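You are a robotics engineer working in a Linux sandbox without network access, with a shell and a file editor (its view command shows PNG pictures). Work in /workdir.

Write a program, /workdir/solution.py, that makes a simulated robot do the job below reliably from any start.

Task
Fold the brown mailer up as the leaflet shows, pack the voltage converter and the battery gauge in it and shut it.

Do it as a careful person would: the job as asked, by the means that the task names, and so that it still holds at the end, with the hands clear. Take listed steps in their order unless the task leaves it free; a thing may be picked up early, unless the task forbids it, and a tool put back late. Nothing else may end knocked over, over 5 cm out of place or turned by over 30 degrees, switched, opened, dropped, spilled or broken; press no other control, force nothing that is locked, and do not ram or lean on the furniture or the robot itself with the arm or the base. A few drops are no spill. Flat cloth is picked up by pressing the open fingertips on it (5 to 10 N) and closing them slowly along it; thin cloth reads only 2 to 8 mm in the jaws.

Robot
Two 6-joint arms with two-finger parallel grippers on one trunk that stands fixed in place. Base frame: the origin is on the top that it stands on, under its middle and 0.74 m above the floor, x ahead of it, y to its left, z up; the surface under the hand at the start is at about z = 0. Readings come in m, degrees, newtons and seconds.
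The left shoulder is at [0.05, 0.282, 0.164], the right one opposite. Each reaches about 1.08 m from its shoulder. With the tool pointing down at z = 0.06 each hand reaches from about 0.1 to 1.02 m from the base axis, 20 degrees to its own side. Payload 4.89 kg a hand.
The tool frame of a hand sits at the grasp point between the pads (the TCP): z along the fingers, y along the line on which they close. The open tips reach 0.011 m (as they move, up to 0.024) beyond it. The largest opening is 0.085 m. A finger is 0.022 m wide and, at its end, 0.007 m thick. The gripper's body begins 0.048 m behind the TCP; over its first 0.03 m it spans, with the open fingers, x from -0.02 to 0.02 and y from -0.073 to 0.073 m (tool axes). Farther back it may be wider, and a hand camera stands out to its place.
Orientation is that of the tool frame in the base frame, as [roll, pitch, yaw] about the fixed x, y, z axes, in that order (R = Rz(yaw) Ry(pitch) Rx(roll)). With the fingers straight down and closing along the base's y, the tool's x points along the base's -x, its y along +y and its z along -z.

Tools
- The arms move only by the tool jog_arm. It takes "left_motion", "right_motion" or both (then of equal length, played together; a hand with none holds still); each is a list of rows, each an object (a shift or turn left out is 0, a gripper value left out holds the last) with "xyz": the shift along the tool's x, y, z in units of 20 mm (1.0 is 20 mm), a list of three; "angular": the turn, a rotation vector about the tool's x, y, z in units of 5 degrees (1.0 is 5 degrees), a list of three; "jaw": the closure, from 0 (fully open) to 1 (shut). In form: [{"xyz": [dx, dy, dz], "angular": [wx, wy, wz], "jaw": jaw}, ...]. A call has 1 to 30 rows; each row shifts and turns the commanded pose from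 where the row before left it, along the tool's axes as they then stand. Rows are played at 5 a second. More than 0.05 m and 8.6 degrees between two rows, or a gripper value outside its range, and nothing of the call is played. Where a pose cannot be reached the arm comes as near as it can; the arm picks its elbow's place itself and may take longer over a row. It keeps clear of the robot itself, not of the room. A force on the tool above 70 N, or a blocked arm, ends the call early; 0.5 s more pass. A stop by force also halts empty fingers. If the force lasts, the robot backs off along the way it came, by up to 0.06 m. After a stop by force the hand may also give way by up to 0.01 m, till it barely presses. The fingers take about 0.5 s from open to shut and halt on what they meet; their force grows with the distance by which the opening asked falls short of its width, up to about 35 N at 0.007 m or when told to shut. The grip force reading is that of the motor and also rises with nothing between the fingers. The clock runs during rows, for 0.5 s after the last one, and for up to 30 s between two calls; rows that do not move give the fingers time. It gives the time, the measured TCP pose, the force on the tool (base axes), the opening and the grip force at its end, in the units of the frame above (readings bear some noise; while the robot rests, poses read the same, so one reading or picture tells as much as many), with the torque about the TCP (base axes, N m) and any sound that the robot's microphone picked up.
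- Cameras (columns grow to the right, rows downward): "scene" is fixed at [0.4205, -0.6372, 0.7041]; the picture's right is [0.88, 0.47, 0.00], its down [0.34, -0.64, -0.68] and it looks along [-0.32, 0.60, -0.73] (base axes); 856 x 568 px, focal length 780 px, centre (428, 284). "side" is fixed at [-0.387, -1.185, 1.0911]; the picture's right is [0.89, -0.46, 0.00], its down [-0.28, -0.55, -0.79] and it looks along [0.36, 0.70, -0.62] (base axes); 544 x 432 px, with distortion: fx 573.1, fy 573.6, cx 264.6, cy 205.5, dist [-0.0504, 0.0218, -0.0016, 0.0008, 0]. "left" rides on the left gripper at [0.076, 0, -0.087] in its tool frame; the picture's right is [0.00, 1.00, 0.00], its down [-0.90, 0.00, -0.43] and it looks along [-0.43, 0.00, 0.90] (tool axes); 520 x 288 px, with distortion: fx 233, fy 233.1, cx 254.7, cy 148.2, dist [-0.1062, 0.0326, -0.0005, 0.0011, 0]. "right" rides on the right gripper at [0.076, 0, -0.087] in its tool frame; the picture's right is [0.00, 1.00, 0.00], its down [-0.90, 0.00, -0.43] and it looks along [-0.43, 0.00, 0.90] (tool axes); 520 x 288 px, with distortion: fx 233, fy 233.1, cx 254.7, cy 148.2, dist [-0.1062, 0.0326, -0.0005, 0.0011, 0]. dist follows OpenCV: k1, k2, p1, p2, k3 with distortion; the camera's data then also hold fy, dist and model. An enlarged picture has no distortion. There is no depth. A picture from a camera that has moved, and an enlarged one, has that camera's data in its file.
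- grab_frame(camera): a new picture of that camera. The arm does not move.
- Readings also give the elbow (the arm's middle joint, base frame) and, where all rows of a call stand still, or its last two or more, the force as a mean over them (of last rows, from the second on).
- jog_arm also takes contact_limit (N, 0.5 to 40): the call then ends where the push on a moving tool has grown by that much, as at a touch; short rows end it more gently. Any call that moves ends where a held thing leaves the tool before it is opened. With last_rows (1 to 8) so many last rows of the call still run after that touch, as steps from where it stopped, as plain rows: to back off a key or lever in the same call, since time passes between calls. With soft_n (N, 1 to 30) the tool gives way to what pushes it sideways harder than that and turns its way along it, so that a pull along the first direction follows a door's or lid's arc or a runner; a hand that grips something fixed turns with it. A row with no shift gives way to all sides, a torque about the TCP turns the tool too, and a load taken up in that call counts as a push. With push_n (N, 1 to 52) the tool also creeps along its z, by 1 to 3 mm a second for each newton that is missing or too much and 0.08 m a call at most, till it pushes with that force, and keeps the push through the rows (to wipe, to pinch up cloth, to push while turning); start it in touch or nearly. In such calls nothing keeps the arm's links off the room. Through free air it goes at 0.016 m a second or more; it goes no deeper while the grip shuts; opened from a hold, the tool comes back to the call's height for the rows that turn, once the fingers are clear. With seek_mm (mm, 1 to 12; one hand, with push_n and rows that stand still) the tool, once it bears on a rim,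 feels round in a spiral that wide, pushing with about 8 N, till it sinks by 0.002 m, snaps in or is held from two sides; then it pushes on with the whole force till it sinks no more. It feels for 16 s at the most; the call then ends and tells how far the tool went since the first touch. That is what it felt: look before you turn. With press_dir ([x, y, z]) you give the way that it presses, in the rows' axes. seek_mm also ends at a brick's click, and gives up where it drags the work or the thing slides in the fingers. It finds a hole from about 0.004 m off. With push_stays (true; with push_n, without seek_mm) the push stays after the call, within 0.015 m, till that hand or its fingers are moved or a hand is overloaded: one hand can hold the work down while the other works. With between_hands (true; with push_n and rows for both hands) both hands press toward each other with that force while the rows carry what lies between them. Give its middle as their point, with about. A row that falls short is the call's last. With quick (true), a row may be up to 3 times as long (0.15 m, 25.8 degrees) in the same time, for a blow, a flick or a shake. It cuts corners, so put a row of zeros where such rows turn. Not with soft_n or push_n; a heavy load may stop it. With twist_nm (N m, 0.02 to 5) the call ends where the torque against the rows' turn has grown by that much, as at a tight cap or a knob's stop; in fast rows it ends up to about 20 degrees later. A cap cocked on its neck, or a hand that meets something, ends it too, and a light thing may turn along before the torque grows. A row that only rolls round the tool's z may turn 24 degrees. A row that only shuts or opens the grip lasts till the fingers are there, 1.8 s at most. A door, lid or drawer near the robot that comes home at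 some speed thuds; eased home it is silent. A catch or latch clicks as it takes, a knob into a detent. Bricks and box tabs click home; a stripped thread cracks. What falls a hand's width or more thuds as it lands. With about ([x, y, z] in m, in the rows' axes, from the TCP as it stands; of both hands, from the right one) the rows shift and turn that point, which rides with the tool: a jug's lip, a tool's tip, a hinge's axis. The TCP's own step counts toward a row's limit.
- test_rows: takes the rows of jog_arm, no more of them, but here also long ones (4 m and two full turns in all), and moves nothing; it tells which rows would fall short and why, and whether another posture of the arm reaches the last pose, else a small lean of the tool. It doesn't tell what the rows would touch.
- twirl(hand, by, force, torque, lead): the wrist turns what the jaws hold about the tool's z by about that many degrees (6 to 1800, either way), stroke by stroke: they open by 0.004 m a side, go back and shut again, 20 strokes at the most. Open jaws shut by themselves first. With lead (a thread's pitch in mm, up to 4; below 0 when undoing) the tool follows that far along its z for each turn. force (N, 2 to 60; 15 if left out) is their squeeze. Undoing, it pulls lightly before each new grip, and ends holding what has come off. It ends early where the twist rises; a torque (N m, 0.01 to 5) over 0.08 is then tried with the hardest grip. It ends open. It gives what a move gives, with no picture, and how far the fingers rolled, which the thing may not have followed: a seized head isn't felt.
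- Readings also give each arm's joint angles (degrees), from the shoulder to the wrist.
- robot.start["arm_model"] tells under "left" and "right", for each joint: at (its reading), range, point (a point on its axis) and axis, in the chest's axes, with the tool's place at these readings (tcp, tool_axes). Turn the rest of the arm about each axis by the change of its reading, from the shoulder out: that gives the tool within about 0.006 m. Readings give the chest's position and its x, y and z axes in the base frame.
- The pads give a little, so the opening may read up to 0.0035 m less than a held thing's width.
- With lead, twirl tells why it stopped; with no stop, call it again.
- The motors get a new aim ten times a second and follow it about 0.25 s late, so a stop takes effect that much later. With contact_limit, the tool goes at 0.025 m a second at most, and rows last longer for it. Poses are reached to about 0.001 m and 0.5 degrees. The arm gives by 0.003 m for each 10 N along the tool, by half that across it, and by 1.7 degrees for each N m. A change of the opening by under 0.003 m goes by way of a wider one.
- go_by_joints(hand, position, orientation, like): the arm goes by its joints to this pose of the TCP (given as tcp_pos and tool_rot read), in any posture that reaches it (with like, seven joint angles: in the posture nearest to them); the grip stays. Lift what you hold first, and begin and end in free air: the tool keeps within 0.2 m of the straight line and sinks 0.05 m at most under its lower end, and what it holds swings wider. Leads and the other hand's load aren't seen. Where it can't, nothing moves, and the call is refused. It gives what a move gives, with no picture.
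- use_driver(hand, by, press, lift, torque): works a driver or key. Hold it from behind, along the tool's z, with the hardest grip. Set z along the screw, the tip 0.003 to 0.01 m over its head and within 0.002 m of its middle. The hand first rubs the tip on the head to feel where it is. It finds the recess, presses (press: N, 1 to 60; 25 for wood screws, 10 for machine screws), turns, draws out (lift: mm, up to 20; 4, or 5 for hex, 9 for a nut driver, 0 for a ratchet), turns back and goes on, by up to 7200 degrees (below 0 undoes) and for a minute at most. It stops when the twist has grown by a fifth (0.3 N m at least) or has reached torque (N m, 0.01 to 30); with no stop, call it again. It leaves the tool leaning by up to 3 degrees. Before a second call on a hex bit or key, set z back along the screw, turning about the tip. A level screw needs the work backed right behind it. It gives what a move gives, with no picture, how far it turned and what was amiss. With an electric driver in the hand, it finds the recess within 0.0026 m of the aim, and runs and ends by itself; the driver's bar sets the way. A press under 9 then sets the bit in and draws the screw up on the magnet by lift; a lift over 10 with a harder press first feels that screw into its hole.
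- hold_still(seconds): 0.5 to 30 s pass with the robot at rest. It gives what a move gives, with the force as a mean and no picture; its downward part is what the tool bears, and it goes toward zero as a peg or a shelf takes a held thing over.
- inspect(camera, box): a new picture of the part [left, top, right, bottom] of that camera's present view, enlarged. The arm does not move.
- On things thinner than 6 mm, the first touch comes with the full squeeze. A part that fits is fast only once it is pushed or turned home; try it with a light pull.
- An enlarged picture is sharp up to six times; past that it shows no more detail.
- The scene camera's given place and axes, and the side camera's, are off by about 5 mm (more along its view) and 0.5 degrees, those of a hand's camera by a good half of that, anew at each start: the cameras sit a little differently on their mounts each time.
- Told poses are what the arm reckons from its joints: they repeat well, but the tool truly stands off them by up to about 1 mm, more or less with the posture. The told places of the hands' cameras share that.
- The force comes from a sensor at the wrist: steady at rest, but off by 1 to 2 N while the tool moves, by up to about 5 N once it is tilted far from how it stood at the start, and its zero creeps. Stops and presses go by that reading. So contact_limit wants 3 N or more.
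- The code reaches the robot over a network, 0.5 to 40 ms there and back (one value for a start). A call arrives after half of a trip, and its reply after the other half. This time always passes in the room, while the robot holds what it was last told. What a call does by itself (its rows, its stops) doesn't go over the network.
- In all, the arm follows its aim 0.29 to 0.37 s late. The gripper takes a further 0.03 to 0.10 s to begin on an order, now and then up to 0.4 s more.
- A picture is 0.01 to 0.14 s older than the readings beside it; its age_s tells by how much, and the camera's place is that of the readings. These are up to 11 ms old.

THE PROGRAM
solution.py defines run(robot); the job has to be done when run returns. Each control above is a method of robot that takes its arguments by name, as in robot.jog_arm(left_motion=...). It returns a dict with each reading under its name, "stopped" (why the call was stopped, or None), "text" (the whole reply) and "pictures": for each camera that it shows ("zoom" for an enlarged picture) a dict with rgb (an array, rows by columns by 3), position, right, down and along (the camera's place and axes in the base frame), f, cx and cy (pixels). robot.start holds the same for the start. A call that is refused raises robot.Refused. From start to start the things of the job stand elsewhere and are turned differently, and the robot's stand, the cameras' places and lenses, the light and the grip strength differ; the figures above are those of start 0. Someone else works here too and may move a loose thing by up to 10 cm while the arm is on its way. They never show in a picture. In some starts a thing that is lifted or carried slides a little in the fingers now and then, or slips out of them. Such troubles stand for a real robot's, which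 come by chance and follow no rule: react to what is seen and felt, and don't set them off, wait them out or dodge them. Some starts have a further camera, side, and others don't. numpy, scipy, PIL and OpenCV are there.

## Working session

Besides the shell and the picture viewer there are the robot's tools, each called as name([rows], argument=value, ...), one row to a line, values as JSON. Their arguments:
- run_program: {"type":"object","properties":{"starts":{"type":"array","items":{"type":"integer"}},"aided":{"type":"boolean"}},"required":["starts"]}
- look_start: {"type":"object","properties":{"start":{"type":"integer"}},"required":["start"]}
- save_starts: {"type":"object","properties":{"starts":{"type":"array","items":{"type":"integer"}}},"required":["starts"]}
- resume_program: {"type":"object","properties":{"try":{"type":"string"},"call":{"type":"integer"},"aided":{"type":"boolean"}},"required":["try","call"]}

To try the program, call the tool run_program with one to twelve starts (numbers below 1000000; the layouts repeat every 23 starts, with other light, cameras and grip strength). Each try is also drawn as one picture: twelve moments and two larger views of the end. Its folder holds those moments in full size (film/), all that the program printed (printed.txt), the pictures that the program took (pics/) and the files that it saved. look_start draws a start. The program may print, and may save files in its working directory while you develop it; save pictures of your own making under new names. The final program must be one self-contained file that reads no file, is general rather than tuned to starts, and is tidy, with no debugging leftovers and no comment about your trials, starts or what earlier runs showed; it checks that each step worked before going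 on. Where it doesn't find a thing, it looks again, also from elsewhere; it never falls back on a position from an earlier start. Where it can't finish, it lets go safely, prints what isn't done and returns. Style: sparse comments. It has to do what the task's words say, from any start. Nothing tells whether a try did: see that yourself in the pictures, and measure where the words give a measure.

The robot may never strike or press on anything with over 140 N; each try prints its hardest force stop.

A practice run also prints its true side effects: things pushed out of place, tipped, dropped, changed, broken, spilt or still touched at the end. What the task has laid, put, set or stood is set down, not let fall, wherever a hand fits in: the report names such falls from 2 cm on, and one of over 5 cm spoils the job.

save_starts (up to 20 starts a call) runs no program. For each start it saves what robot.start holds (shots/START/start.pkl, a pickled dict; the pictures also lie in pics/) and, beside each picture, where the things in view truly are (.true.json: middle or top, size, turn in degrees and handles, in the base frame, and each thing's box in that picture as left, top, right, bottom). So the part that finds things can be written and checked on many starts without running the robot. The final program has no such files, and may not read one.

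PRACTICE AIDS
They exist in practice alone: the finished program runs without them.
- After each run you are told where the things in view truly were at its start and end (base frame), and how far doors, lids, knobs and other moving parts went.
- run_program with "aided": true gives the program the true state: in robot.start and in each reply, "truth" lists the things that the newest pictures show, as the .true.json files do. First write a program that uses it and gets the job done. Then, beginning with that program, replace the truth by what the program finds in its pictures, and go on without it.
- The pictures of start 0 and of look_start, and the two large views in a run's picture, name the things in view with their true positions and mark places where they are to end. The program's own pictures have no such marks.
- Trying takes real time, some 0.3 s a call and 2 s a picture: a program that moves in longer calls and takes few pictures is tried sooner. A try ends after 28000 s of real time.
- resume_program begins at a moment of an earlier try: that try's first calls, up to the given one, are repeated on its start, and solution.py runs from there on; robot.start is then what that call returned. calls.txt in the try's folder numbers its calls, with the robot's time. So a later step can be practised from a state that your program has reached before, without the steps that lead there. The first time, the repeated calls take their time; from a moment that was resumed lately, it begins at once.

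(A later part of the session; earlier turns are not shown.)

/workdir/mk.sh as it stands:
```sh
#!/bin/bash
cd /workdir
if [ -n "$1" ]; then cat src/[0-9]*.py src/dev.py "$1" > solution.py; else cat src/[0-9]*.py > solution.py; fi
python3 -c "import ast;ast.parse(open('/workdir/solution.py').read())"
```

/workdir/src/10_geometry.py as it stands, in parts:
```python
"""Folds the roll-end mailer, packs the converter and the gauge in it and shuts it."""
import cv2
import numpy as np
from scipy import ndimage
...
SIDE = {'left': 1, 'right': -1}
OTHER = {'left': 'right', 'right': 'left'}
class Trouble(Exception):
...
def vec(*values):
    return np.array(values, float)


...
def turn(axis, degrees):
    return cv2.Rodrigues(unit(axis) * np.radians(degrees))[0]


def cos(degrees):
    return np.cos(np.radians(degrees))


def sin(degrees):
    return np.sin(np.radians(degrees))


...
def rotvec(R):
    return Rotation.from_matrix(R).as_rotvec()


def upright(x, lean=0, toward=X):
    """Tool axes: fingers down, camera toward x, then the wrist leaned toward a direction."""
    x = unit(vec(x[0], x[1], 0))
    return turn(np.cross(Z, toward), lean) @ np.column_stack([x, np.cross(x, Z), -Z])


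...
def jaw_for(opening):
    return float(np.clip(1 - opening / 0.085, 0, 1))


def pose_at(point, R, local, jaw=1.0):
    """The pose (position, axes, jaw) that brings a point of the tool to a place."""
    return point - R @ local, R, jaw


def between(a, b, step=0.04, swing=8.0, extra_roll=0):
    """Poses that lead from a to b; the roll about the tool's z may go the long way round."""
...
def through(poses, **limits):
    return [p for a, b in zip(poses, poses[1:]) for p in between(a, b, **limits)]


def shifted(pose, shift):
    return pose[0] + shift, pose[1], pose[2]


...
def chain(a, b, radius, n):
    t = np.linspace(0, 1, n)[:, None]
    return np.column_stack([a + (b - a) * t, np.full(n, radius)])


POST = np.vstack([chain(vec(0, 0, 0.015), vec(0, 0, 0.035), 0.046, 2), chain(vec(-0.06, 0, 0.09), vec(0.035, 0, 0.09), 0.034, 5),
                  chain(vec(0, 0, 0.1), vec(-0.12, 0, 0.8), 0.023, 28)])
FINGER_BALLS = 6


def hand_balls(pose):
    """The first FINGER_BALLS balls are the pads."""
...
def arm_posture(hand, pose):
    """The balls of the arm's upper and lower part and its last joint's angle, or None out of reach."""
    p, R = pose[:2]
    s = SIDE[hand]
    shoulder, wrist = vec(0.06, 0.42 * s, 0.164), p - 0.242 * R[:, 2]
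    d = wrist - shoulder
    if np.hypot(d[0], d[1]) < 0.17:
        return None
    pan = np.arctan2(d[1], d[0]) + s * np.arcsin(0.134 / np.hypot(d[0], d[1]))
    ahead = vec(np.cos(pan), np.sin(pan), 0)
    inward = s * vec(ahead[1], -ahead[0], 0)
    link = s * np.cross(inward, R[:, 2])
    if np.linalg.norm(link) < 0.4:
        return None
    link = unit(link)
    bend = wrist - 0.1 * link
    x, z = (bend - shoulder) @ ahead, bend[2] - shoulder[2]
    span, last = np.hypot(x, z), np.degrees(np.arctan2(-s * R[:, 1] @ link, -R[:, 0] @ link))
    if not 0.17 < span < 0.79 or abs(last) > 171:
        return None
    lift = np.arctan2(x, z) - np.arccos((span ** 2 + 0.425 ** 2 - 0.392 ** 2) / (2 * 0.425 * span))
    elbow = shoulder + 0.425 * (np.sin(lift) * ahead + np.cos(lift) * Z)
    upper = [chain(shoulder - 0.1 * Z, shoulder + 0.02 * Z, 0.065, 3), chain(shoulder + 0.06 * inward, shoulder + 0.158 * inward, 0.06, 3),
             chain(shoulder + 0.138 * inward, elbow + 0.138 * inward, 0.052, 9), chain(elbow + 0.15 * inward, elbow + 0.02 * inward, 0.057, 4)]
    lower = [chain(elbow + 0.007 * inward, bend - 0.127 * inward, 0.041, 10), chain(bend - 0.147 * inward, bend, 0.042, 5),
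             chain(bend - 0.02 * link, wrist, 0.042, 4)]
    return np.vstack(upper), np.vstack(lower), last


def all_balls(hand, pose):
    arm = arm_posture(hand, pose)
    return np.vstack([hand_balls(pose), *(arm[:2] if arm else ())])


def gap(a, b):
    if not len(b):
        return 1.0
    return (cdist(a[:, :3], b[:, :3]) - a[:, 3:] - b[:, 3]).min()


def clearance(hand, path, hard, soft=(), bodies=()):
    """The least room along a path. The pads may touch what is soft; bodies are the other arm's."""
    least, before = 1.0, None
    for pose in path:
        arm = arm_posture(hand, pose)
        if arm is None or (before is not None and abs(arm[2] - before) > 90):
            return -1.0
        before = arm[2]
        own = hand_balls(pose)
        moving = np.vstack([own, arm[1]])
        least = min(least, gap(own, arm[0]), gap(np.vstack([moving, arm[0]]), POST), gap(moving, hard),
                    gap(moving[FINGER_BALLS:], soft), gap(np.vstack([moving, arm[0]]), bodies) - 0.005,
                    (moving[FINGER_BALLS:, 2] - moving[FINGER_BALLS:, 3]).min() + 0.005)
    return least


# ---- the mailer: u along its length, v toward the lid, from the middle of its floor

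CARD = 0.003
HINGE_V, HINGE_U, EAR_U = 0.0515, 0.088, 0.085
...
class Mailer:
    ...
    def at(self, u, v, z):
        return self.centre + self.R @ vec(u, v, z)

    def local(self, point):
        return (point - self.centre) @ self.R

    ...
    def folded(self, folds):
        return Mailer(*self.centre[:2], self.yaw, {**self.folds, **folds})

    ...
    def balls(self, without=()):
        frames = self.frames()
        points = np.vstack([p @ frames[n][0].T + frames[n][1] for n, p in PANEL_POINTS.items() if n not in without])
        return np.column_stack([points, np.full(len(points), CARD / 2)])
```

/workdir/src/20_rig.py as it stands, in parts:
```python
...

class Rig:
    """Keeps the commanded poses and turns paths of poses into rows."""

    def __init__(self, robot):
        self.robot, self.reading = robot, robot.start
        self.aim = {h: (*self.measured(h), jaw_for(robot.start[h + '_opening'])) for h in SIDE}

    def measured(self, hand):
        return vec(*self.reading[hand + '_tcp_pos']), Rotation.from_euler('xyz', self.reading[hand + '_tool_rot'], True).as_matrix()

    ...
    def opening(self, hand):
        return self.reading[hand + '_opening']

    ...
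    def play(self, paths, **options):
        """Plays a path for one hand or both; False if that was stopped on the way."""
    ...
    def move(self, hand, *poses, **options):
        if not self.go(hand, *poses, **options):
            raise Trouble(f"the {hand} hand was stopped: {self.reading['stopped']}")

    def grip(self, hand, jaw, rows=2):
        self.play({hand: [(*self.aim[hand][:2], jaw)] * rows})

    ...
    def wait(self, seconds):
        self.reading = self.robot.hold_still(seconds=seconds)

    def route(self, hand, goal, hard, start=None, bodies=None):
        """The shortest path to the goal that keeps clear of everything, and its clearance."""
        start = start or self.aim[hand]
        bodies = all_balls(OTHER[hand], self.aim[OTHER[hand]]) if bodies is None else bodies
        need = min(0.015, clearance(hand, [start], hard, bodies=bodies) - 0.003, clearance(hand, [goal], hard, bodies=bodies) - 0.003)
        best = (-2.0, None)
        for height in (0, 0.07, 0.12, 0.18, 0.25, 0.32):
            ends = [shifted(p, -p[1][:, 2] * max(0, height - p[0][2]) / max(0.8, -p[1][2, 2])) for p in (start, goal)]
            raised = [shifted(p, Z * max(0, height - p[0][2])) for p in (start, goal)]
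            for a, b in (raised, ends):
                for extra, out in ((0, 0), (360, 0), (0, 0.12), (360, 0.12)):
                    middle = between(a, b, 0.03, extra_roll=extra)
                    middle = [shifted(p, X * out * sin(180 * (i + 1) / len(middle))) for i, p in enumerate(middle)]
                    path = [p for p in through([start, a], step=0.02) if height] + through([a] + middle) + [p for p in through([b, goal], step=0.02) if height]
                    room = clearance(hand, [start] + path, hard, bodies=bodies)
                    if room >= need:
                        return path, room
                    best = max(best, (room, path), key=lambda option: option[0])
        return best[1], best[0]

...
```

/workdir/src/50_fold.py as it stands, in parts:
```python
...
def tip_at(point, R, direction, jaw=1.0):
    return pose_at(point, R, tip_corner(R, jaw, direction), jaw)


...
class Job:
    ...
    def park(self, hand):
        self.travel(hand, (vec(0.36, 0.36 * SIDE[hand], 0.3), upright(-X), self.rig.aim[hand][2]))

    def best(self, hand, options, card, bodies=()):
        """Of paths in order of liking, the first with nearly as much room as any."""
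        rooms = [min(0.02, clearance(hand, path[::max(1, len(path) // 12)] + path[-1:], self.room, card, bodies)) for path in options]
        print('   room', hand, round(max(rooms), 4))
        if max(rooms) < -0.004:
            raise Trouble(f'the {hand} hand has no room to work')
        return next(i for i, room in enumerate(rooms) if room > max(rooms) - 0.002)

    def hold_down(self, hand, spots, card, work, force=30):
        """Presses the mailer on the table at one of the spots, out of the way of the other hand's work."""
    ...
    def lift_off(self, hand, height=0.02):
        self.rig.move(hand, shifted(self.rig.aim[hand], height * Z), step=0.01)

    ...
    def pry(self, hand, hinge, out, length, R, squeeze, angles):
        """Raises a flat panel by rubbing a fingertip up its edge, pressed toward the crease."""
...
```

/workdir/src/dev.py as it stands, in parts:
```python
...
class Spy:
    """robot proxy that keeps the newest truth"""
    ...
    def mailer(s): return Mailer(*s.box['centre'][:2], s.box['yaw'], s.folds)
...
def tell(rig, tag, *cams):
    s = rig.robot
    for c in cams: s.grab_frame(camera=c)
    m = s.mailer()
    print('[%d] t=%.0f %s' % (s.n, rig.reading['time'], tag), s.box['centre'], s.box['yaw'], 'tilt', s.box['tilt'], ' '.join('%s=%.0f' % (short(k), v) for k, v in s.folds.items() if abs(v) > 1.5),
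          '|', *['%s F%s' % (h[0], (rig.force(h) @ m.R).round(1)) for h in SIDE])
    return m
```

run_program(starts=[1], aided=true)

```text
start 1: the program crashed; ended at 85 s after 40 calls; force stops 0; side effects: post mailer front is still touched; post mailer flap is still touched; post mailer right inner is still touched; pressed on wall front with the arm or base; picture: runs/017_start1/film.png
truly, at the start (base frame, m): brown mailer middle [0.217, -0.124, 0.002], turned 110.0 degrees; voltage converter middle [0.095, 0.209, 0.012], turned -68.0 degrees; brown mailer inside top [0.214, -0.125, 0.003], turned 110.0 degrees; battery gauge middle [0.33, 0.281, 0.009], turned 140.0 degrees; brown mailer left front ear middle [0.328, -0.198, 0.002], turned to -0.0 degrees (shut 90.0, open 0.0); brown mailer front wall middle [0.293, -0.097, 0.002], turned to 0.0 degrees (shut 90.0, open 0.0); brown mailer left inner wall middle [0.279, -0.296, 0.002], turned to -0.0 degrees (shut 90.0, open 0.0); brown mailer left wall top middle [0.268, -0.266, 0.002], turned to -0.0 degrees (shut 90.0, open 0.0)
truly, at the end (base frame, m): brown mailer middle [0.219, -0.113, 0.016], turned 132.0 degrees; voltage converter middle [0.095, 0.209, 0.012], turned -68.0 degrees; brown mailer inside top [0.217, -0.116, 0.019], turned 132.0 degrees; battery gauge middle [0.33, 0.281, 0.009], turned 140.0 degrees; brown mailer right front ear middle [0.206, 0.018, 0.002], turned to 0.2 degrees (shut 90.0, open 0.0); brown mailer front wall middle [0.278, -0.061, 0.002], turned to 16.2 degrees (shut 90.0, open 0.0); brown mailer right outer wall middle [0.141, -0.025, 0.017], turned to 0.8 degrees (shut 90.0, open 0.0); brown mailer right wall top middle [0.119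, 0.0, 0.017], turned to -0.3 degrees (shut 90.0, open 0.0); brown mailer right inner wall middle [0.098, 0.024, 0.017], turned to -0.1 degrees (shut 90.0, open 0.0); brown mailer left front ear middle [0.349, -0.142, 0.002], turned to -0.0 degrees (shut 90.0, open 0.0); brown mailer right back ear middle [0.091, -0.084, 0.038], turned to 0.0 degrees (shut 90.0, open 0.0); brown mailer back wall middle [0.161, -0.165, 0.039], turned to -1.4 degrees (shut 90.0, open 0.0); brown mailer left outer wall middle [0.298, -0.202, 0.016], turned to 0.1 degrees (shut 90.0, open 0.0); brown mailer left lid wing middle [0.169, -0.29, 0.059], turned to 0.1 degrees (shut 90.0, open 0.0); brown mailer left back ear middle [0.233, -0.245, 0.038], turned to 0.1 degrees (shut 90.0, open 0.0); brown mailer left wall top middle [0.32, -0.226, 0.017], turned to -0.0 degrees (shut 90.0, open 0.0)
truly, parts that move: brown mailer left front ear turns from 90 (shut) to 0 (open) degrees: -0 at the start, -1.1 to -0 on the way, -0 at the end; brown mailer front wall turns from 90 (shut) to 0 (open) degrees: 0 at the start, 0 to 134.8 on the way, 16.2 at the end; brown mailer left inner wall turns from 90 (shut) to 0 (open) degrees: -0 at the start, -0 to -0 on the way, -0 at the end; brown mailer left wall top turns from 90 (shut) to 0 (open) degrees: -0 at the start, -0 to -0 on the way, -0 at the end; brown mailer back wall turns from 90 (shut) to 0 (open) degrees: -0 at the start, -1.4 to -0 on the way, -1.4 at the end; brown mailer right outer wall turns from 90 (shut) to 0 (open) degrees: -0 at the start, -0 to 0.8 on the way, 0.8 at the end; brown mailer right back ear turns from 90 (shut) to 0 (open) degrees: 0 at the start, 0 to 0 on the way, 0 at the end; brown mailer left outer wall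 turns from 90 (shut) to 0 (open) degrees: -0 at the start, -0 to 0.1 on the way, 0.1 at the end
ool changed by as much
[3] t=9 held [0.217, -0.124, 0.002] 110.0 tilt 0  | l F[ 9.4 -0.3 30.2] r F[ 0.7  0.4 -0.4]
   [5] stopped: stopped in row 8 (right hand): the force on the tool changed by as muc
   ground 9.99999999999994e-05 [0.  1.2 0.6]
   [8] stopped: stopped in row 13 (right hand): the force on the tool changed by as mu
   edge -0.00023864070480875132 -0.4834045379081825
   pry 0 C -0.5 T 0.0 r -0.2
   pry 0 C 7.3 T -0.7 r -3.2
   pry 0 C 10.6 T 0.0 r -4.7
   pry 8 C 9.7 T 3.1 r -5.3
   pry 16 C 10.6 T 5.0 r -6.0
   pry 26 C 12.4 T 5.0 r -6.6
   pry 38 C 10.6 T 4.8 r -6.6
[18] t=35 pried [0.216, -0.125, 0.002] 109.0 tilt 0 front=21 | l F[ 6.8  2.7 29.7] r F[ 0.6 -0.3 -0.2]
[21] t=42 folded [0.216, -0.125, 0.002] 109.0 tilt 0 front=134 | l F[ 6.3  2.3 29.8] r F[ 1.5 -3.4  1.4]
[24] t=58 rest [0.216, -0.125, 0.002] 109.0 tilt 0 front=80 | l F[ 6.1  2.3 29.7] r F[1.3 1.4 0.6]
[27] t=62 lifted [0.217, -0.125, 0.002] 109.0 tilt 0 front=80 | l F[ 1.6 -1.2  0.2] r F[ 1.  -0.  -0.3]
   room left 0.0085
[31] t=70 pinched [0.218, -0.124, 0.002] 109.0 tilt 0 front=80 | l F[ 1.2 -0.3  4. ] r F[ 0.5 -0.3 -0.7]
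0.0027
[33] t=72 moved [0.261, -0.15, 0.002] 90.0 tilt 0 front=79 | l F[1.3 1.3 2.9] r F[ 1.1  0.1 -0.8]
[36] t=75 let go [0.261, -0.15, 0.002] 90.0 tilt 0 front=79 | l F[ 0.4 -0.3  0.2] r F[ 1.1 -0.3 -0.4]
   room right 0.017
   room left 0.02
   [38] stopped: stopped in row 2 (left hand): the force on the tool changed by as much
[39] t=81 held [0.219, -0.113, 0.017] 131.0 tilt 17 front=17 | l F[ 6.8 -1.4 28.4] r F[ 0.9 -0.4 -0.8]
   [40] stopped: stopped in row 6 (right hand): the arm was blocked; the commanded pose
Traceback (most recent call last):
  File "solution.py", line 509, in run
    job.travel('right', shifted(work[0], 0.008 * out + 0.01 * Z))
    ~~~~~~~~~~^^^^^^^^^^^^^^^^^^^^^^^^^^^^^^^^^^^^^^^^^^^^^^^^^^^
  File "solution.py", line 373, in travel
    self.rig.travel(hand, pose, self.obstacles())
    ~~~~~~~~~~~~~~~^^^^^^^^^^^^^^^^^^^^^^^^^^^^^^
  File "solution.py", line 343, in travel
    raise Trouble(f"the {hand} hand was stopped on its way: {self.reading['stopped']}")
<run_path>.Trouble: the right hand was stopped on its way: stopped in row 6 (right hand): the arm was blocked; the commanded pose is now the measured one
```

View /workdir/runs/017_start1/film.png

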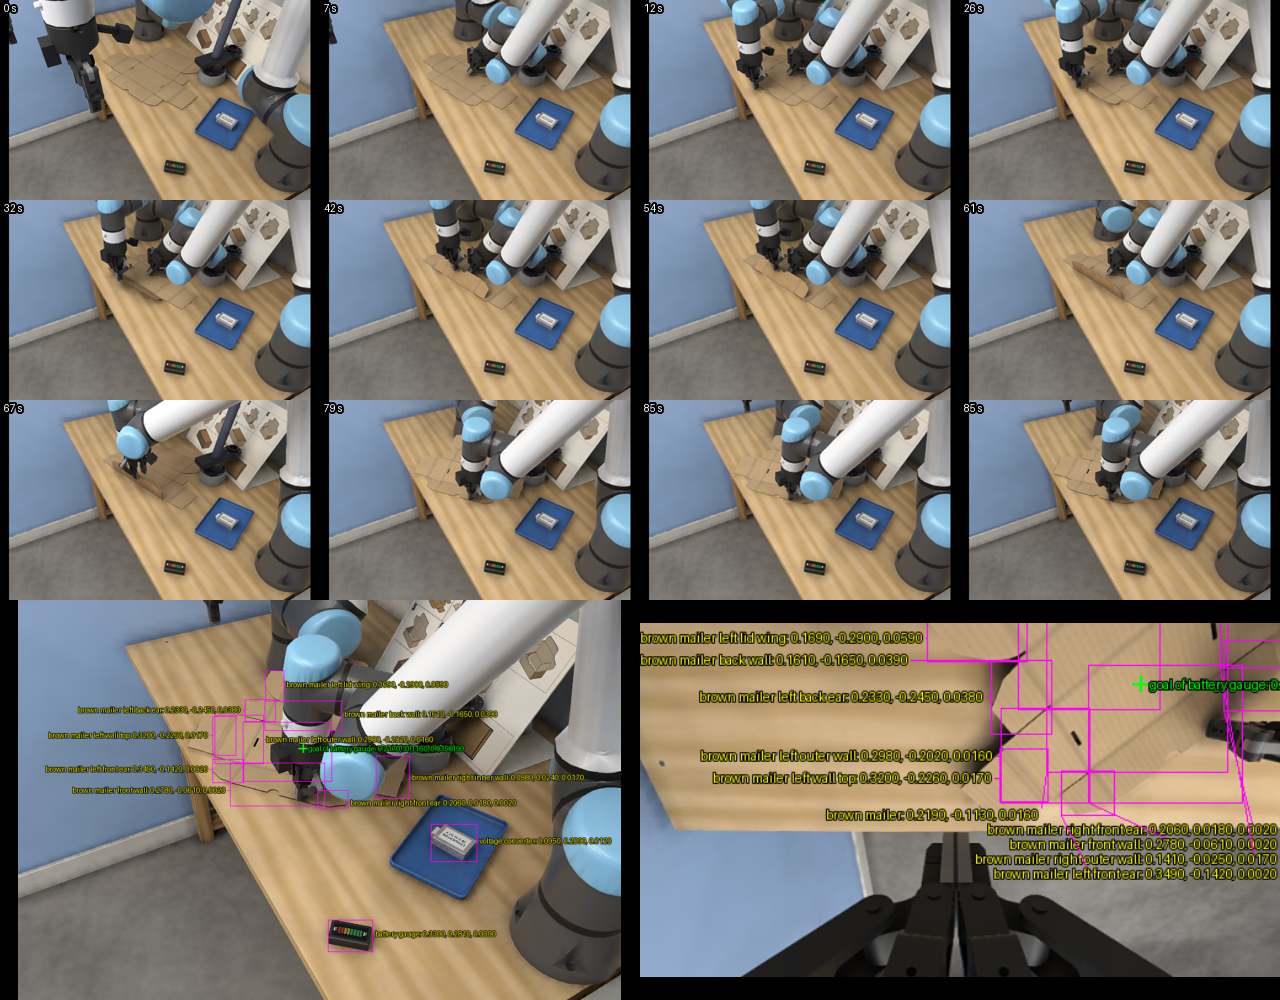

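```bash
cd /workdir; tail -5 runs/017_start1/calls.txt | cut -c1-300; ls runs/017_start1/ runs/017_start1/film
```

```text
36 74.6 s grab_frame
37 78.6 s jog_arm
38 79.5 s jog_arm
39 81.4 s jog_arm
40 84.8 s jog_arm
runs/017_start1/:
calls.txt
film
film.png
pics
printed.txt
solution.py

runs/017_start1/film:
00_0s.png
01_7s.png
02_12s.png
03_26s.png
04_32s.png
05_42s.png
06_54s.png
07_61s.png
08_67s.png
09_79s.png
10_85s.png
11_85s.png
```

```bash
cd /workdir; cat > old/room.py <<'EOF'
import pickle,numpy as np,cv2,sys
S=200
def proj(pic,P):
    d=P-pic['position'];z=d@pic['along'];x=d@pic['right']/z;y=d@pic['down']/z
    if 'dist' in pic:
        k1,k2,p1,p2,k3=pic['dist'];r=np.minimum(x*x+y*y,1);g=1+k1*r+k2*r*r
        x,y=x*g,y*g
    return np.where(z>0,x*pic['f']+pic['cx'],-9),y*pic.get('fy',pic['f'])+pic['cy']
tiles=[]
for s in [0,1,3,4,6,8,10,11,14,16,17,18,19,21,5,12]:
    d=pickle.load(open(f'shots/{s}/start.pkl','rb'))
    Y,X=np.meshgrid(np.arange(1,-1,-1/S),np.arange(0.8,-0.6,-1/S))
    pic=d['pictures']['side']
    x,y=proj(pic,np.dstack([X,Y,X*0]))
    im=cv2.remap(pic['rgb'],x.astype('f4'),y.astype('f4'),cv2.INTER_LINEAR)[...,::-1].copy()
    q=lambda x,y:(int((1-y)*S),int((0.8-x)*S))
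    for x in np.arange(-.5,.8,.1):
        for y in np.arange(-.9,1,.1): cv2.circle(im,q(x,y),1 if abs(x)>.01 and abs(y)>.01 else 2,(0,0,255),-1)
    cv2.putText(im,str(s),(5,20),0,0.7,(255,255,255),2)
    tiles.append(im)
cv2.imwrite('v.png',np.vstack([np.hstack(tiles[i*4:i*4+4]) for i in range(4)]))
EOF
python3 old/room.py
```

```text
(no output)
```

View /workdir/v.png

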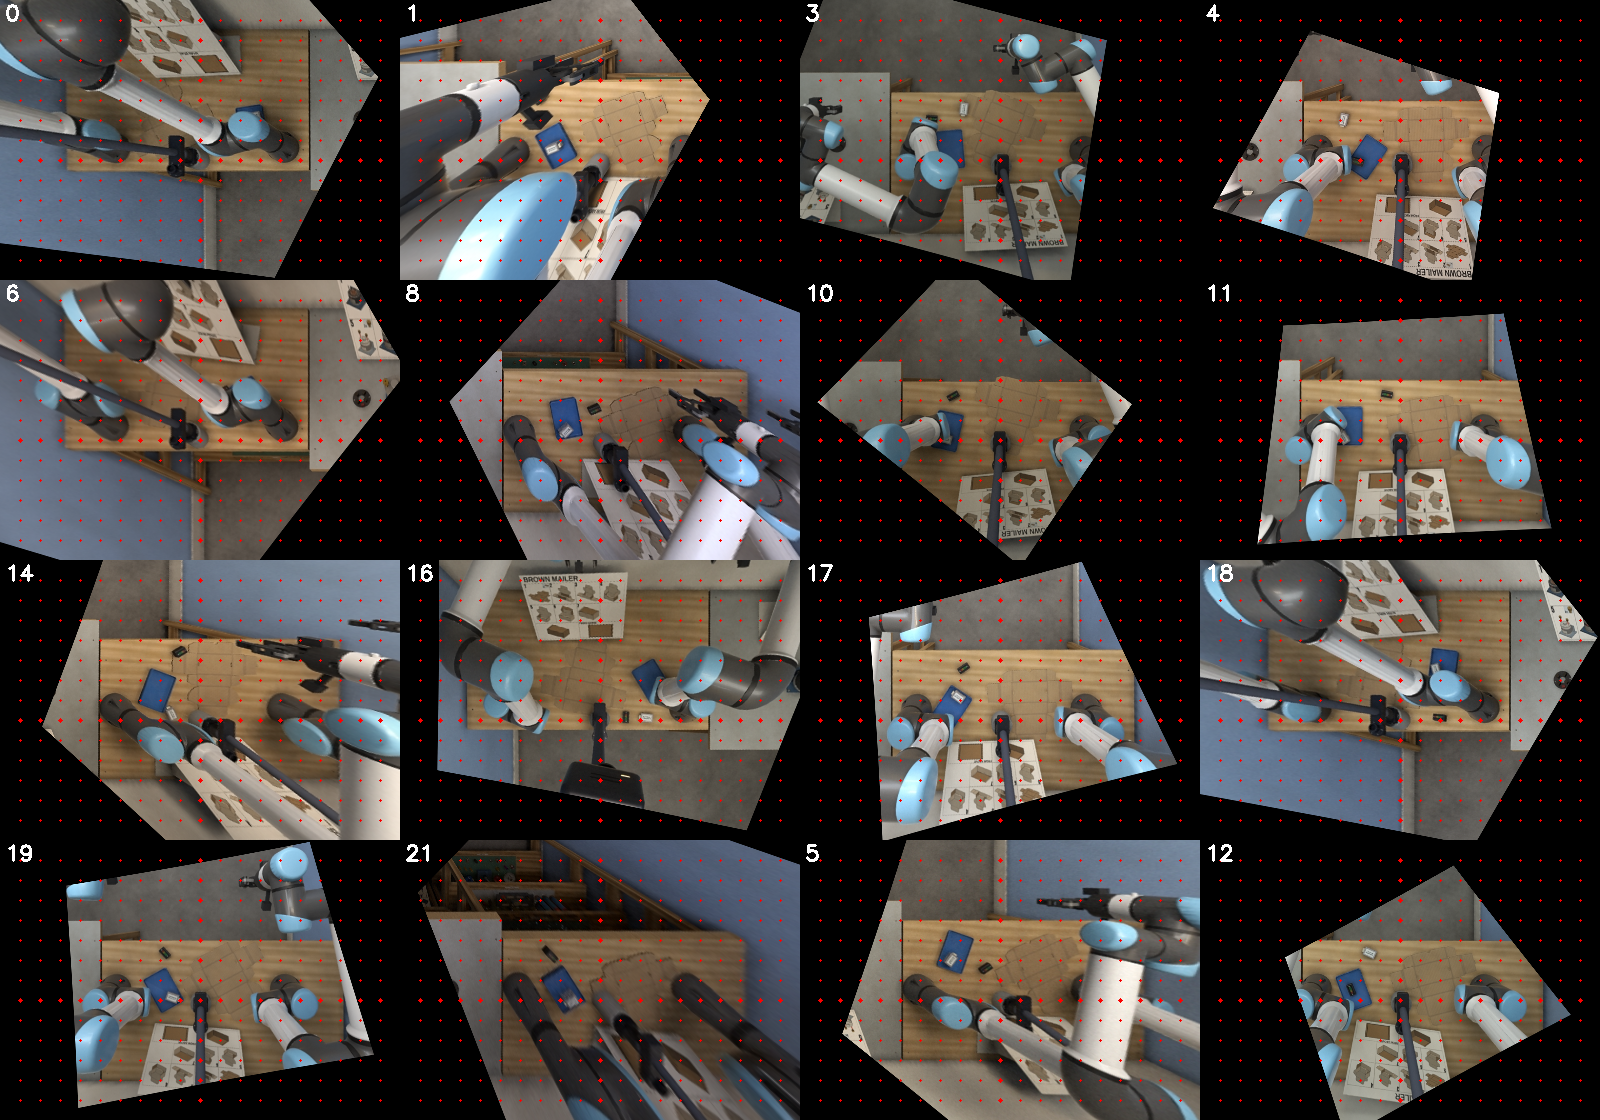

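```bash
cd /workdir
python3 - <<'EOF'
import re
p='src/10_geometry.py'; s=open(p).read()
a=s.index('def clearance('); b=s.index('# ---- the mailer')
s=s[:a]+'''def clearance(hand, path, hard, soft=(), bodies=(), enough=-1.0):
    """The least room along a path. The pads may touch what is soft; bodies are the other arm's."""
    least, before = 1.0, None
    for pose in path:
        arm = arm_posture(hand, pose)
        if arm is None or (before is not None and abs(arm[2] - before) > 90):
            return -1.0
        before = arm[2]
        own = hand_balls(pose)
        moving = np.vstack([own, arm[1]])
        whole = np.vstack([moving, arm[0]])
        x, y, z, radius = whole[FINGER_BALLS:].T
        least = min(least, gap(own, arm[0]), gap(whole, POST), gap(moving, hard), gap(moving[FINGER_BALLS:], soft),
                    gap(whole, bodies) - 0.005, (z - radius).min() + 0.005,
                    (x - radius).min() + ELBOW_ROOM[0], ELBOW_ROOM[1] - (abs(y) + radius).max())
        if least < enough:
            break
    return least


'''+s[b:]
s=s.replace("FINGER_BALLS = 6\n","FINGER_BALLS = 6\nELBOW_ROOM = 0.27, 0.68  # how far the arms may swing out behind and beside the stand\n")
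s=s.replace("chain(shoulder - 0.1 * Z,","chain(shoulder - 0.08 * Z,")
open(p,'w').write(s)
p='src/20_rig.py'; s=open(p).read()
a=s.index('    def route(')
s=s[:a]+'''    def route(self, hand, goal, hard):
        """The lowest path to the goal that keeps clear of everything, or None."""
        start, bodies = self.aim[hand], all_balls(OTHER[hand], self.aim[OTHER[hand]])
        ends = [clearance(hand, [pose], hard, bodies=bodies) - 0.002 for pose in (start, goal)]
        for margin in (0.02, 0.01, 0.003):
            for height, along_tool in [(0, False)] + [(h, a) for h in (0.06, 0.11, 0.16, 0.22, 0.28) for a in (False, True)]:
                a, b = [shifted(p, max(0, height - p[0][2]) * (p[1][:, 2] / min(-0.7, p[1][2, 2]) if along_tool else Z)) for p in (start, goal)]
                a, b = (*a[:2], start[2]), (*b[:2], goal[2])
                for extra, bulge in ((0, 0), (360, 0), (0, 0.1), (360, 0.1)):
                    middle = between(a, b, 0.035, 7, extra)
                    middle = [a] + [shifted(p, X * bulge * sin(180 * (i + 1) / len(middle))) for i, p in enumerate(middle)]
                    legs = (middle, margin), ([start, a], min(margin, ends[0])), ([b, goal], min(margin, ends[1]))
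                    if all(clearance(hand, through(leg, step=0.012, swing=4), hard, bodies=bodies, enough=need) >= need for leg, need in legs):
                        return through([start] + middle + [goal], step=0.04)
        return None

    def travel(self, hand, goal, hard):
        path = self.route(hand, goal, hard)
        if path is None:
            raise Trouble(f'the {hand} hand finds no free way')
        if not self.play({hand: path + [goal]}):
            raise Trouble(f"the {hand} hand was stopped on its way: {self.reading['stopped']}")
        print('   travel', hand, len(path), 'err', ((self.measured(hand)[0] - goal[0]) * 1000).round(1), np.degrees(rotvec(self.measured(hand)[1].T @ goal[1])).round(2))
'''
open(p,'w').write(s)
p='src/50_fold.py'; s=open(p).read()
s=s.replace("vec(0.36, 0.36 * SIDE[hand], 0.3)","vec(0.42, 0.33 * SIDE[hand], 0.2)")
open(p,'w').write(s)
EOF
cat > e.py <<'EOF'
def run(robot):
    robot = Spy(robot); job = Job(robot); rig = job.rig
    m = job.mailer = tell(rig, 'start')
    out = m.v; hinge = m.at(0.035, HINGE_V, CARD / 2)
    options = [[tip_at(hinge + 0.2115 * (cos(a) * out + sin(a) * Z), upright(x), -out) for a in (0.2, 20, 40)] for x in (out, -out)]
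    k = job.best('right', options, m.balls()); work = options[k]
    job.hold_down('left', [m.at(0.15, 0, CARD)], m.folded({'back': 90}).balls(), work)
    tell(rig, 'held')
    job.travel('right', shifted(work[0], 0.008 * out + 0.01 * Z))
    tell(rig, 'ready', 'right')
    job.pry('right', hinge, out, 0.2115, work[0][1], 3.5, [0, 0, 3, 6, 9, 12, 15, 18, 21, 24, 28, 32, 38, 45])
    tell(rig, 'pried', 'right', 'left', 'scene')
EOF
./mk.sh e.py
```

```text
(no output)
```

resume_program(try="017_start1", call=36, aided=true)

```text
start 1: the program crashed; ended at 83 s after 3 calls; force stops 0; side effects: post mailer right side is still touched; post mailer right roll is still touched; picture: runs/018_start1/film.png
truly, at the start (base frame, m): brown mailer middle [0.217, -0.124, 0.002], turned 110.0 degrees; voltage converter middle [0.095, 0.209, 0.012], turned -68.0 degrees; brown mailer inside top [0.214, -0.125, 0.003], turned 110.0 degrees; battery gauge middle [0.33, 0.281, 0.009], turned 140.0 degrees; brown mailer left front ear middle [0.328, -0.198, 0.002], turned to -0.0 degrees (shut 90.0, open 0.0); brown mailer front wall middle [0.293, -0.097, 0.002], turned to 0.0 degrees (shut 90.0, open 0.0); brown mailer left inner wall middle [0.279, -0.296, 0.002], turned to -0.0 degrees (shut 90.0, open 0.0); brown mailer left wall top middle [0.268, -0.266, 0.002], turned to -0.0 degrees (shut 90.0, open 0.0)
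truly, at the end (base frame, m): brown mailer middle [0.261, -0.15, 0.002], turned 90.0 degrees; voltage converter middle [0.095, 0.209, 0.012], turned -68.0 degrees; brown mailer inside top [0.257, -0.15, 0.003], turned 90.0 degrees; battery gauge middle [0.33, 0.281, 0.009], turned 140.0 degrees; brown mailer right wall top middle [0.26, 0.0, 0.001], turned to 1.4 degrees (shut 90.0, open 0.0); brown mailer right outer wall middle [0.26, -0.032, 0.001], turned to -0.1 degrees (shut 90.0, open 0.0); brown mailer right inner wall middle [0.26, 0.032, 0.002], turned to -0.0 degrees (shut 90.0, open 0.0); brown mailer right front ear middle [0.317, -0.043, 0.029], turned to -1.1 degrees (shut 90.0, open 0.0); brown mailer right back ear middle [0.181, -0.043, 0.002], turned to 0.0 degrees (shut 90.0, open 0.0); brown mailer front wall middle [0.318, -0.15, 0.03], turned to 79.3 degrees (shut 90.0, open 0.0); brown mailer right lid wing middle [0.1, -0.053, 0.002], turned to 0.1 degrees (shut 90.0, open 0.0); brown mailer back wall middle [0.179, -0.151, 0.002], turned to -0.0 degrees (shut 90.0, open 0.0); brown mailer lid middle [0.1, -0.151, 0.002], turned to 0.0 degrees (shut 90.0, open 0.0); brown mailer left front ear middle [0.318, -0.258, 0.029], turned to -1.1 degrees (shut 90.0, open 0.0); brown mailer left outer wall middle [0.261, -0.268, 0.002], turned to 0.1 degrees (shut 90.0, open 0.0); blue parts tray middle [0.096, 0.208, 0.006], turned 118.0 degrees
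truly, parts that move: brown mailer left front ear turns from 90 (shut) to 0 (open) degrees: -0 at the start, -1.1 to -0 on the way, -1.1 at the end; brown mailer front wall turns from 90 (shut) to 0 (open) degrees: 0 at the start, 0 to 134.8 on the way, 79.3 at the end; brown mailer left inner wall turns from 90 (shut) to 0 (open) degrees: -0 at the start, -0 to -0 on the way, -0 at the end; brown mailer left wall top turns from 90 (shut) to 0 (open) degrees: -0 at the start, -0 to -0 on the way, -0 at the end; brown mailer back wall turns from 90 (shut) to 0 (open) degrees: -0 at the start, -0 to -0 on the way, -0 at the end; brown mailer right outer wall turns from 90 (shut) to 0 (open) degrees: -0 at the start, -0.1 to 0.1 on the way, -0.1 at the end; brown mailer right back ear turns from 90 (shut) to 0 (open) degrees: 0 at the start, 0 to 0 on the way, 0 at the end; brown mailer left outer wall turns from 90 (shut) to 0 (open) degrees: -0 at the start, -0 to 0.1 on the way, 0.1 at the end
[0] t=75 start [0.261, -0.15, 0.002] 90.0 tilt 0 front=79 | l F[ 0.3 -0.1  0.3] r F[ 1.4  0.1 -0.7]
   room right 0.017
   room left 0.02
   travel left 16 err [ 0.1 -0.   0.6] [ 0.1  -0.15 -0.28]
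   [2] stopped: stopped in row 7 (left hand): the force on the tool changed by as much
[3] t=83 held [0.261, -0.15, 0.002] 90.0 tilt 0 front=79 | l F[ 6.1  4.8 28.3] r F[ 0.8  0.9 -0.7]
Traceback (most recent call last):
  File "solution.py", line 481, in run
    job.travel('right', shifted(work[0], 0.008 * out + 0.01 * Z))
    ~~~~~~~~~~^^^^^^^^^^^^^^^^^^^^^^^^^^^^^^^^^^^^^^^^^^^^^^^^^^^
  File "solution.py", line 375, in travel
    self.rig.travel(hand, pose, self.obstacles())
    ~~~~~~~~~~~~~~~^^^^^^^^^^^^^^^^^^^^^^^^^^^^^^
  File "solution.py", line 342, in travel
    raise Trouble(f'the {hand} hand finds no free way')
<run_path>.Trouble: the right hand finds no free way
```

```bash
cd /workdir; python3 - <<'EOF'
p='src/20_rig.py'; s=open(p).read()
a=s.index("                for extra, bulge in"); b=s.index("                    legs = ")
s=s[:a]+'''                for bulge, extra in itertools.product((None, 0, -0.05, 0.08), (0, 360)):
                    middle = [a] + between(a, b, 0.03, 7, extra)
                    middle = middle if bulge is None else around_shoulder(hand, middle, bulge)
'''+s[b:]
s=s.replace("class Rig:",'''def around_shoulder(hand, path, bulge):
    """Bends a straight path into an arc about the arm's first axis."""
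    axis = vec(0.06, 0.42 * SIDE[hand], 0)
    t = np.linspace(0, 1, len(path))
    (x0, y0, _), (x1, y1, _) = path[0][0] - axis, path[-1][0] - axis
    radius = np.interp(t, (0, 1), np.hypot((x0, x1), (y0, y1))) + bulge * np.sin(np.pi * t)
    angle = np.interp(t, (0, 1), np.arctan2((y0, y1), (x0, x1)))
    return [(axis + vec(r * np.cos(a), r * np.sin(a), p[2]), R, jaw) for r, a, (p, R, jaw) in zip(radius, angle, path)]


class Rig:''')
open(p,'w').write(s)
p='src/10_geometry.py'; s=open(p).read()
s=s.replace("import cv2\n","import itertools\n\nimport cv2\n",1)
open(p,'w').write(s)
EOF
./mk.sh e.py; tail -2 runs/018_start1/calls.txt
```

```text
38 81.0 s jog_arm
39 82.8 s jog_arm
```

resume_program(try="017_start1", call=36, aided=true)

```text
start 1: the program ran to its end; ended at 126 s after 29 calls; force stops 0; side effects: post mailer right side is still touched; post mailer right roll is still touched; picture: runs/019_start1/film.png
truly, at the start (base frame, m): brown mailer middle [0.217, -0.124, 0.002], turned 110.0 degrees; voltage converter middle [0.095, 0.209, 0.012], turned -68.0 degrees; brown mailer inside top [0.214, -0.125, 0.003], turned 110.0 degrees; battery gauge middle [0.33, 0.281, 0.009], turned 140.0 degrees; brown mailer left front ear middle [0.328, -0.198, 0.002], turned to -0.0 degrees (shut 90.0, open 0.0); brown mailer front wall middle [0.293, -0.097, 0.002], turned to 0.0 degrees (shut 90.0, open 0.0); brown mailer left inner wall middle [0.279, -0.296, 0.002], turned to -0.0 degrees (shut 90.0, open 0.0); brown mailer left wall top middle [0.268, -0.266, 0.002], turned to -0.0 degrees (shut 90.0, open 0.0)
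truly, at the end (base frame, m): brown mailer middle [0.261, -0.151, 0.002], turned 90.0 degrees; voltage converter middle [0.095, 0.209, 0.012], turned -68.0 degrees; brown mailer inside top [0.257, -0.151, 0.003], turned 90.0 degrees; battery gauge middle [0.33, 0.281, 0.009], turned 140.0 degrees; brown mailer right wall top middle [0.261, 0.0, 0.001], turned to 1.4 degrees (shut 90.0, open 0.0); brown mailer right outer wall middle [0.261, -0.033, 0.001], turned to -0.1 degrees (shut 90.0, open 0.0); brown mailer right inner wall middle [0.261, 0.031, 0.002], turned to -0.0 degrees (shut 90.0, open 0.0); brown mailer right front ear middle [0.318, -0.044, 0.029], turned to -1.0 degrees (shut 90.0, open 0.0); brown mailer right back ear middle [0.181, -0.044, 0.002], turned to 0.0 degrees (shut 90.0, open 0.0); brown mailer front wall middle [0.318, -0.151, 0.03], turned to 79.3 degrees (shut 90.0, open 0.0); brown mailer tuck flap middle [0.025, -0.152, 0.002], turned to -0.0 degrees (shut 90.0, open 0.0); brown mailer right lid wing middle [0.1, -0.054, 0.002], turned to 0.1 degrees (shut 90.0, open 0.0); brown mailer back wall middle [0.18, -0.152, 0.002], turned to -0.0 degrees (shut 90.0, open 0.0); brown mailer lid middle [0.101, -0.152, 0.002], turned to 0.4 degrees (shut 90.0, open 0.0); mailer leaflet middle [-0.163, -0.091, 0.133], turned 88.0 degrees; brown mailer left lid wing middle [0.101, -0.25, 0.002], turned to 0.1 degrees (shut 90.0, open 0.0)
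truly, parts that move: brown mailer left front ear turns from 90 (shut) to 0 (open) degrees: -0 at the start, -1.1 to -0 on the way, -1.1 at the end; brown mailer front wall turns from 90 (shut) to 0 (open) degrees: 0 at the start, 0 to 79.3 on the way, 79.3 at the end; brown mailer left inner wall turns from 90 (shut) to 0 (open) degrees: -0 at the start, -0 to -0 on the way, -0 at the end; brown mailer left wall top turns from 90 (shut) to 0 (open) degrees: -0 at the start, -0 to -0 on the way, -0 at the end; brown mailer right front ear turns from 90 (shut) to 0 (open) degrees: -1.1 at the start, -1.1 to -1 on the way, -1 at the end; brown mailer right outer wall turns from 90 (shut) to 0 (open) degrees: 0.1 at the start, -0.1 to 0.1 on the way, -0.1 at the end; brown mailer right wall top turns from 90 (shut) to 0 (open) degrees: -0 at the start, -0 to 1.4 on the way, 1.4 at the end; brown mailer back wall turns from 90 (shut) to 0 (open) degrees: -0 at the start, -0 to -0 on the way, -0 at the end
[0] t=75 start [0.261, -0.15, 0.002] 90.0 tilt 0 front=79 | l F[ 0.3 -0.1  0.3] r F[ 1.4  0.1 -0.7]
   room right 0.017
   room left 0.02
   travel left 16 err [-0.6  0.5  0.1] [-0.1  -0.12 -0.08]
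   [2] stopped: stopped in row 7 (left hand): the force on the tool changed by as much
[3] t=83 held [0.261, -0.151, 0.002] 90.0 tilt 0 front=79 | l F[ 5.9  4.8 28.7] r F[ 0.7  0.9 -0.9]
   travel right 20 err [-0.4 -0.8  1. ] [-0.1 -0.2  0. ]
[5] t=88 ready [0.261, -0.151, 0.002] 90.0 tilt 0 front=79 | l F[ 5.8  4.4 28.4] r F[-0.1  0.3  0.3]
   travel right 3 err [-0.   0.1  0.5] [ 0.1 -0.   0. ]
   [7] stopped: stopped in row 8 (right hand): the force on the tool changed by as muc
   ground -0.0001999999999999988 [0.3 0.4 0.6]
   [10] stopped: stopped in row 11 (right hand): the force on the tool changed by as mu
   edge 2.7755575615628914e-17 -0.352168205065289
   pry 0 C 0.6 T 0.2 r 0.0
   pry 0 C 3.0 T 0.1 r -0.8
   pry 0 C 3.2 T 0.2 r -1.0
   pry 3 C 0.6 T 1.0 r -1.1
   pry 6 C 0.8 T 1.3 r -1.9
   pry 9 C 0.4 T 1.4 r -2.7
   pry 12 C 0.6 T 1.2 r -3.5
   pry 15 C 0.3 T 1.3 r -4.4
   pry 18 C 0.2 T 1.6 r -5.3
   pry 21 C 0.2 T 0.8 r -6.2
   pry 24 C 0.3 T 1.3 r -7.2
   pry 28 C -0.1 T 0.8 r -8.1
   pry 32 C 0.4 T 1.1 r -9.1
   pry 38 C 0.4 T 0.2 r -10.0
[29] t=126 pried [0.261, -0.151, 0.002] 90.0 tilt 0 front=79 | l F[ 4.7  2.5 30.1] r F[ 0.2 -0.9 -0.3]
```

```bash
cd /workdir
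cat >> src/50_fold.py <<'EOF'

    def front_grips(self, mailer, hand, angle, leans=(0, 15, 30)):
        """Ways to pinch the front wall, standing at this angle, toward the hand's own end: (above it, on it)."""
        end = np.sign(mailer.u @ Y) * SIDE[hand]
        along = sin(angle) * Z - cos(angle) * mailer.v
        spot = mailer.at(0.035 * end, -HINGE_V, CARD / 2) + 0.024 * along
        return [[pose_at(spot + back * along, turn(mailer.u, 90 - angle) @ upright(x * mailer.u, lean, end * mailer.u), vec(0, 0, 0.024), jaw_for(0.03))
                 for back in (0.05, 0)] for lean in leans for x in (end, -end)]

    def pinch(self, hand, path):
        self.travel(hand, path[0])
        self.rig.move(hand, path[1], step=0.02)
        self.rig.grip(hand, 1)
        return self.rig.opening(hand) > 0.001

    def let_go(self, hand):
        self.rig.grip(hand, jaw_for(0.03))
        self.rig.move(hand, shifted(self.rig.aim[hand], -0.05 * self.rig.aim[hand][1][:, 2]), step=0.025)


def carried(pose, source, target):
    """Where a hand that holds the mailer is once the mailer has gone from source to target."""
    return target.at(*source.local(pose[0])), target.R @ source.R.T @ pose[1], pose[2]


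def swung(pose, pivot, axis, degrees):
    R = turn(axis, degrees)
    return pivot + R @ (pose[0] - pivot), R @ pose[1], pose[2]


def push_arc(hinge, out, radius, angles, x, lean):
    """A fingertip under a panel, driving it round its crease; lean gives the hand's outward lean at each angle."""
    path = []
    for a in angles:
        along, normal = cos(a) * out + sin(a) * Z, cos(a) * Z - sin(a) * out
        R = upright(x, lean(a), out)
        ahead = normal if a > 90 else -out
        path.append(tip_at(hinge + radius * along - CARD / 2 * normal, R, ahead))
    return path
EOF
cat > e.py <<'EOF'
def run(robot):
    robot = Spy(robot); job = Job(robot); rig = job.rig
    m = job.mailer = tell(rig, 'start')
    job.park('left')
    pivot = m.at(0, HINGE_V, CARD / 2)
    grips = job.front_grips(m, 'right', m.folds['front'])
    options = [g + [swung(g[1], pivot, -m.u, a) for a in (10, 20, 30, 38)] for g in grips]
    work = options[job.best('right', options, m.balls(without=['front']))]
    print(job.pinch('right', work[:2]), rig.opening('right'))
    job.hold_down('left', [m.at(0.06, 0.09, CARD)], m.balls(), work, 25)
    tell(rig, 'held')
    tilt = [(*p[:2], 1) for p in work[1:]]
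    rig.move('right', *tilt, step=0.01, swing=4); tell(rig, 'tilted', 'scene')
    rig.move('right', *tilt[::-1], step=0.01, swing=4); tell(rig, 'back')
    job.lift_off('left', 0.05); job.let_go('right'); m = job.mailer = tell(rig, 'let go', 'scene')
    out = m.v; hinge = m.at(0.035, HINGE_V, CARD / 2)
    lean = lambda a: np.interp(a, (70, 120), (30, 0))
    options = [push_arc(hinge, out, 0.198, np.arange(4, 139, 4.96), x, lean) for x in (out, -out)]
    work = options[job.best('right', options, m.balls(without=['lid', 'flap']))]
    job.travel('right', shifted(work[0], 0.03 * out))
    job.hold_down('left', [m.at(0.15, 0, CARD)], np.vstack([m.folded({'back': a}).balls() for a in (90, 105, 120, 135)]), work, 25)
    tell(rig, 'held')
    rig.move('right', *work[:6], step=0.012); tell(rig, '30', 'scene')
    rig.move('right', *work[6:18], step=0.02); tell(rig, '90', 'scene')
    rig.move('right', *work[18:], step=0.02); tell(rig, '138', 'scene')
    rig.wait(12); rig.move('right', *work[:13:-1], shifted(work[13], 0.03 * out + 0.01 * Z)); tell(rig, 'rest', 'right', 'scene')
EOF
./mk.sh e.py
```

```text
(no output)
```

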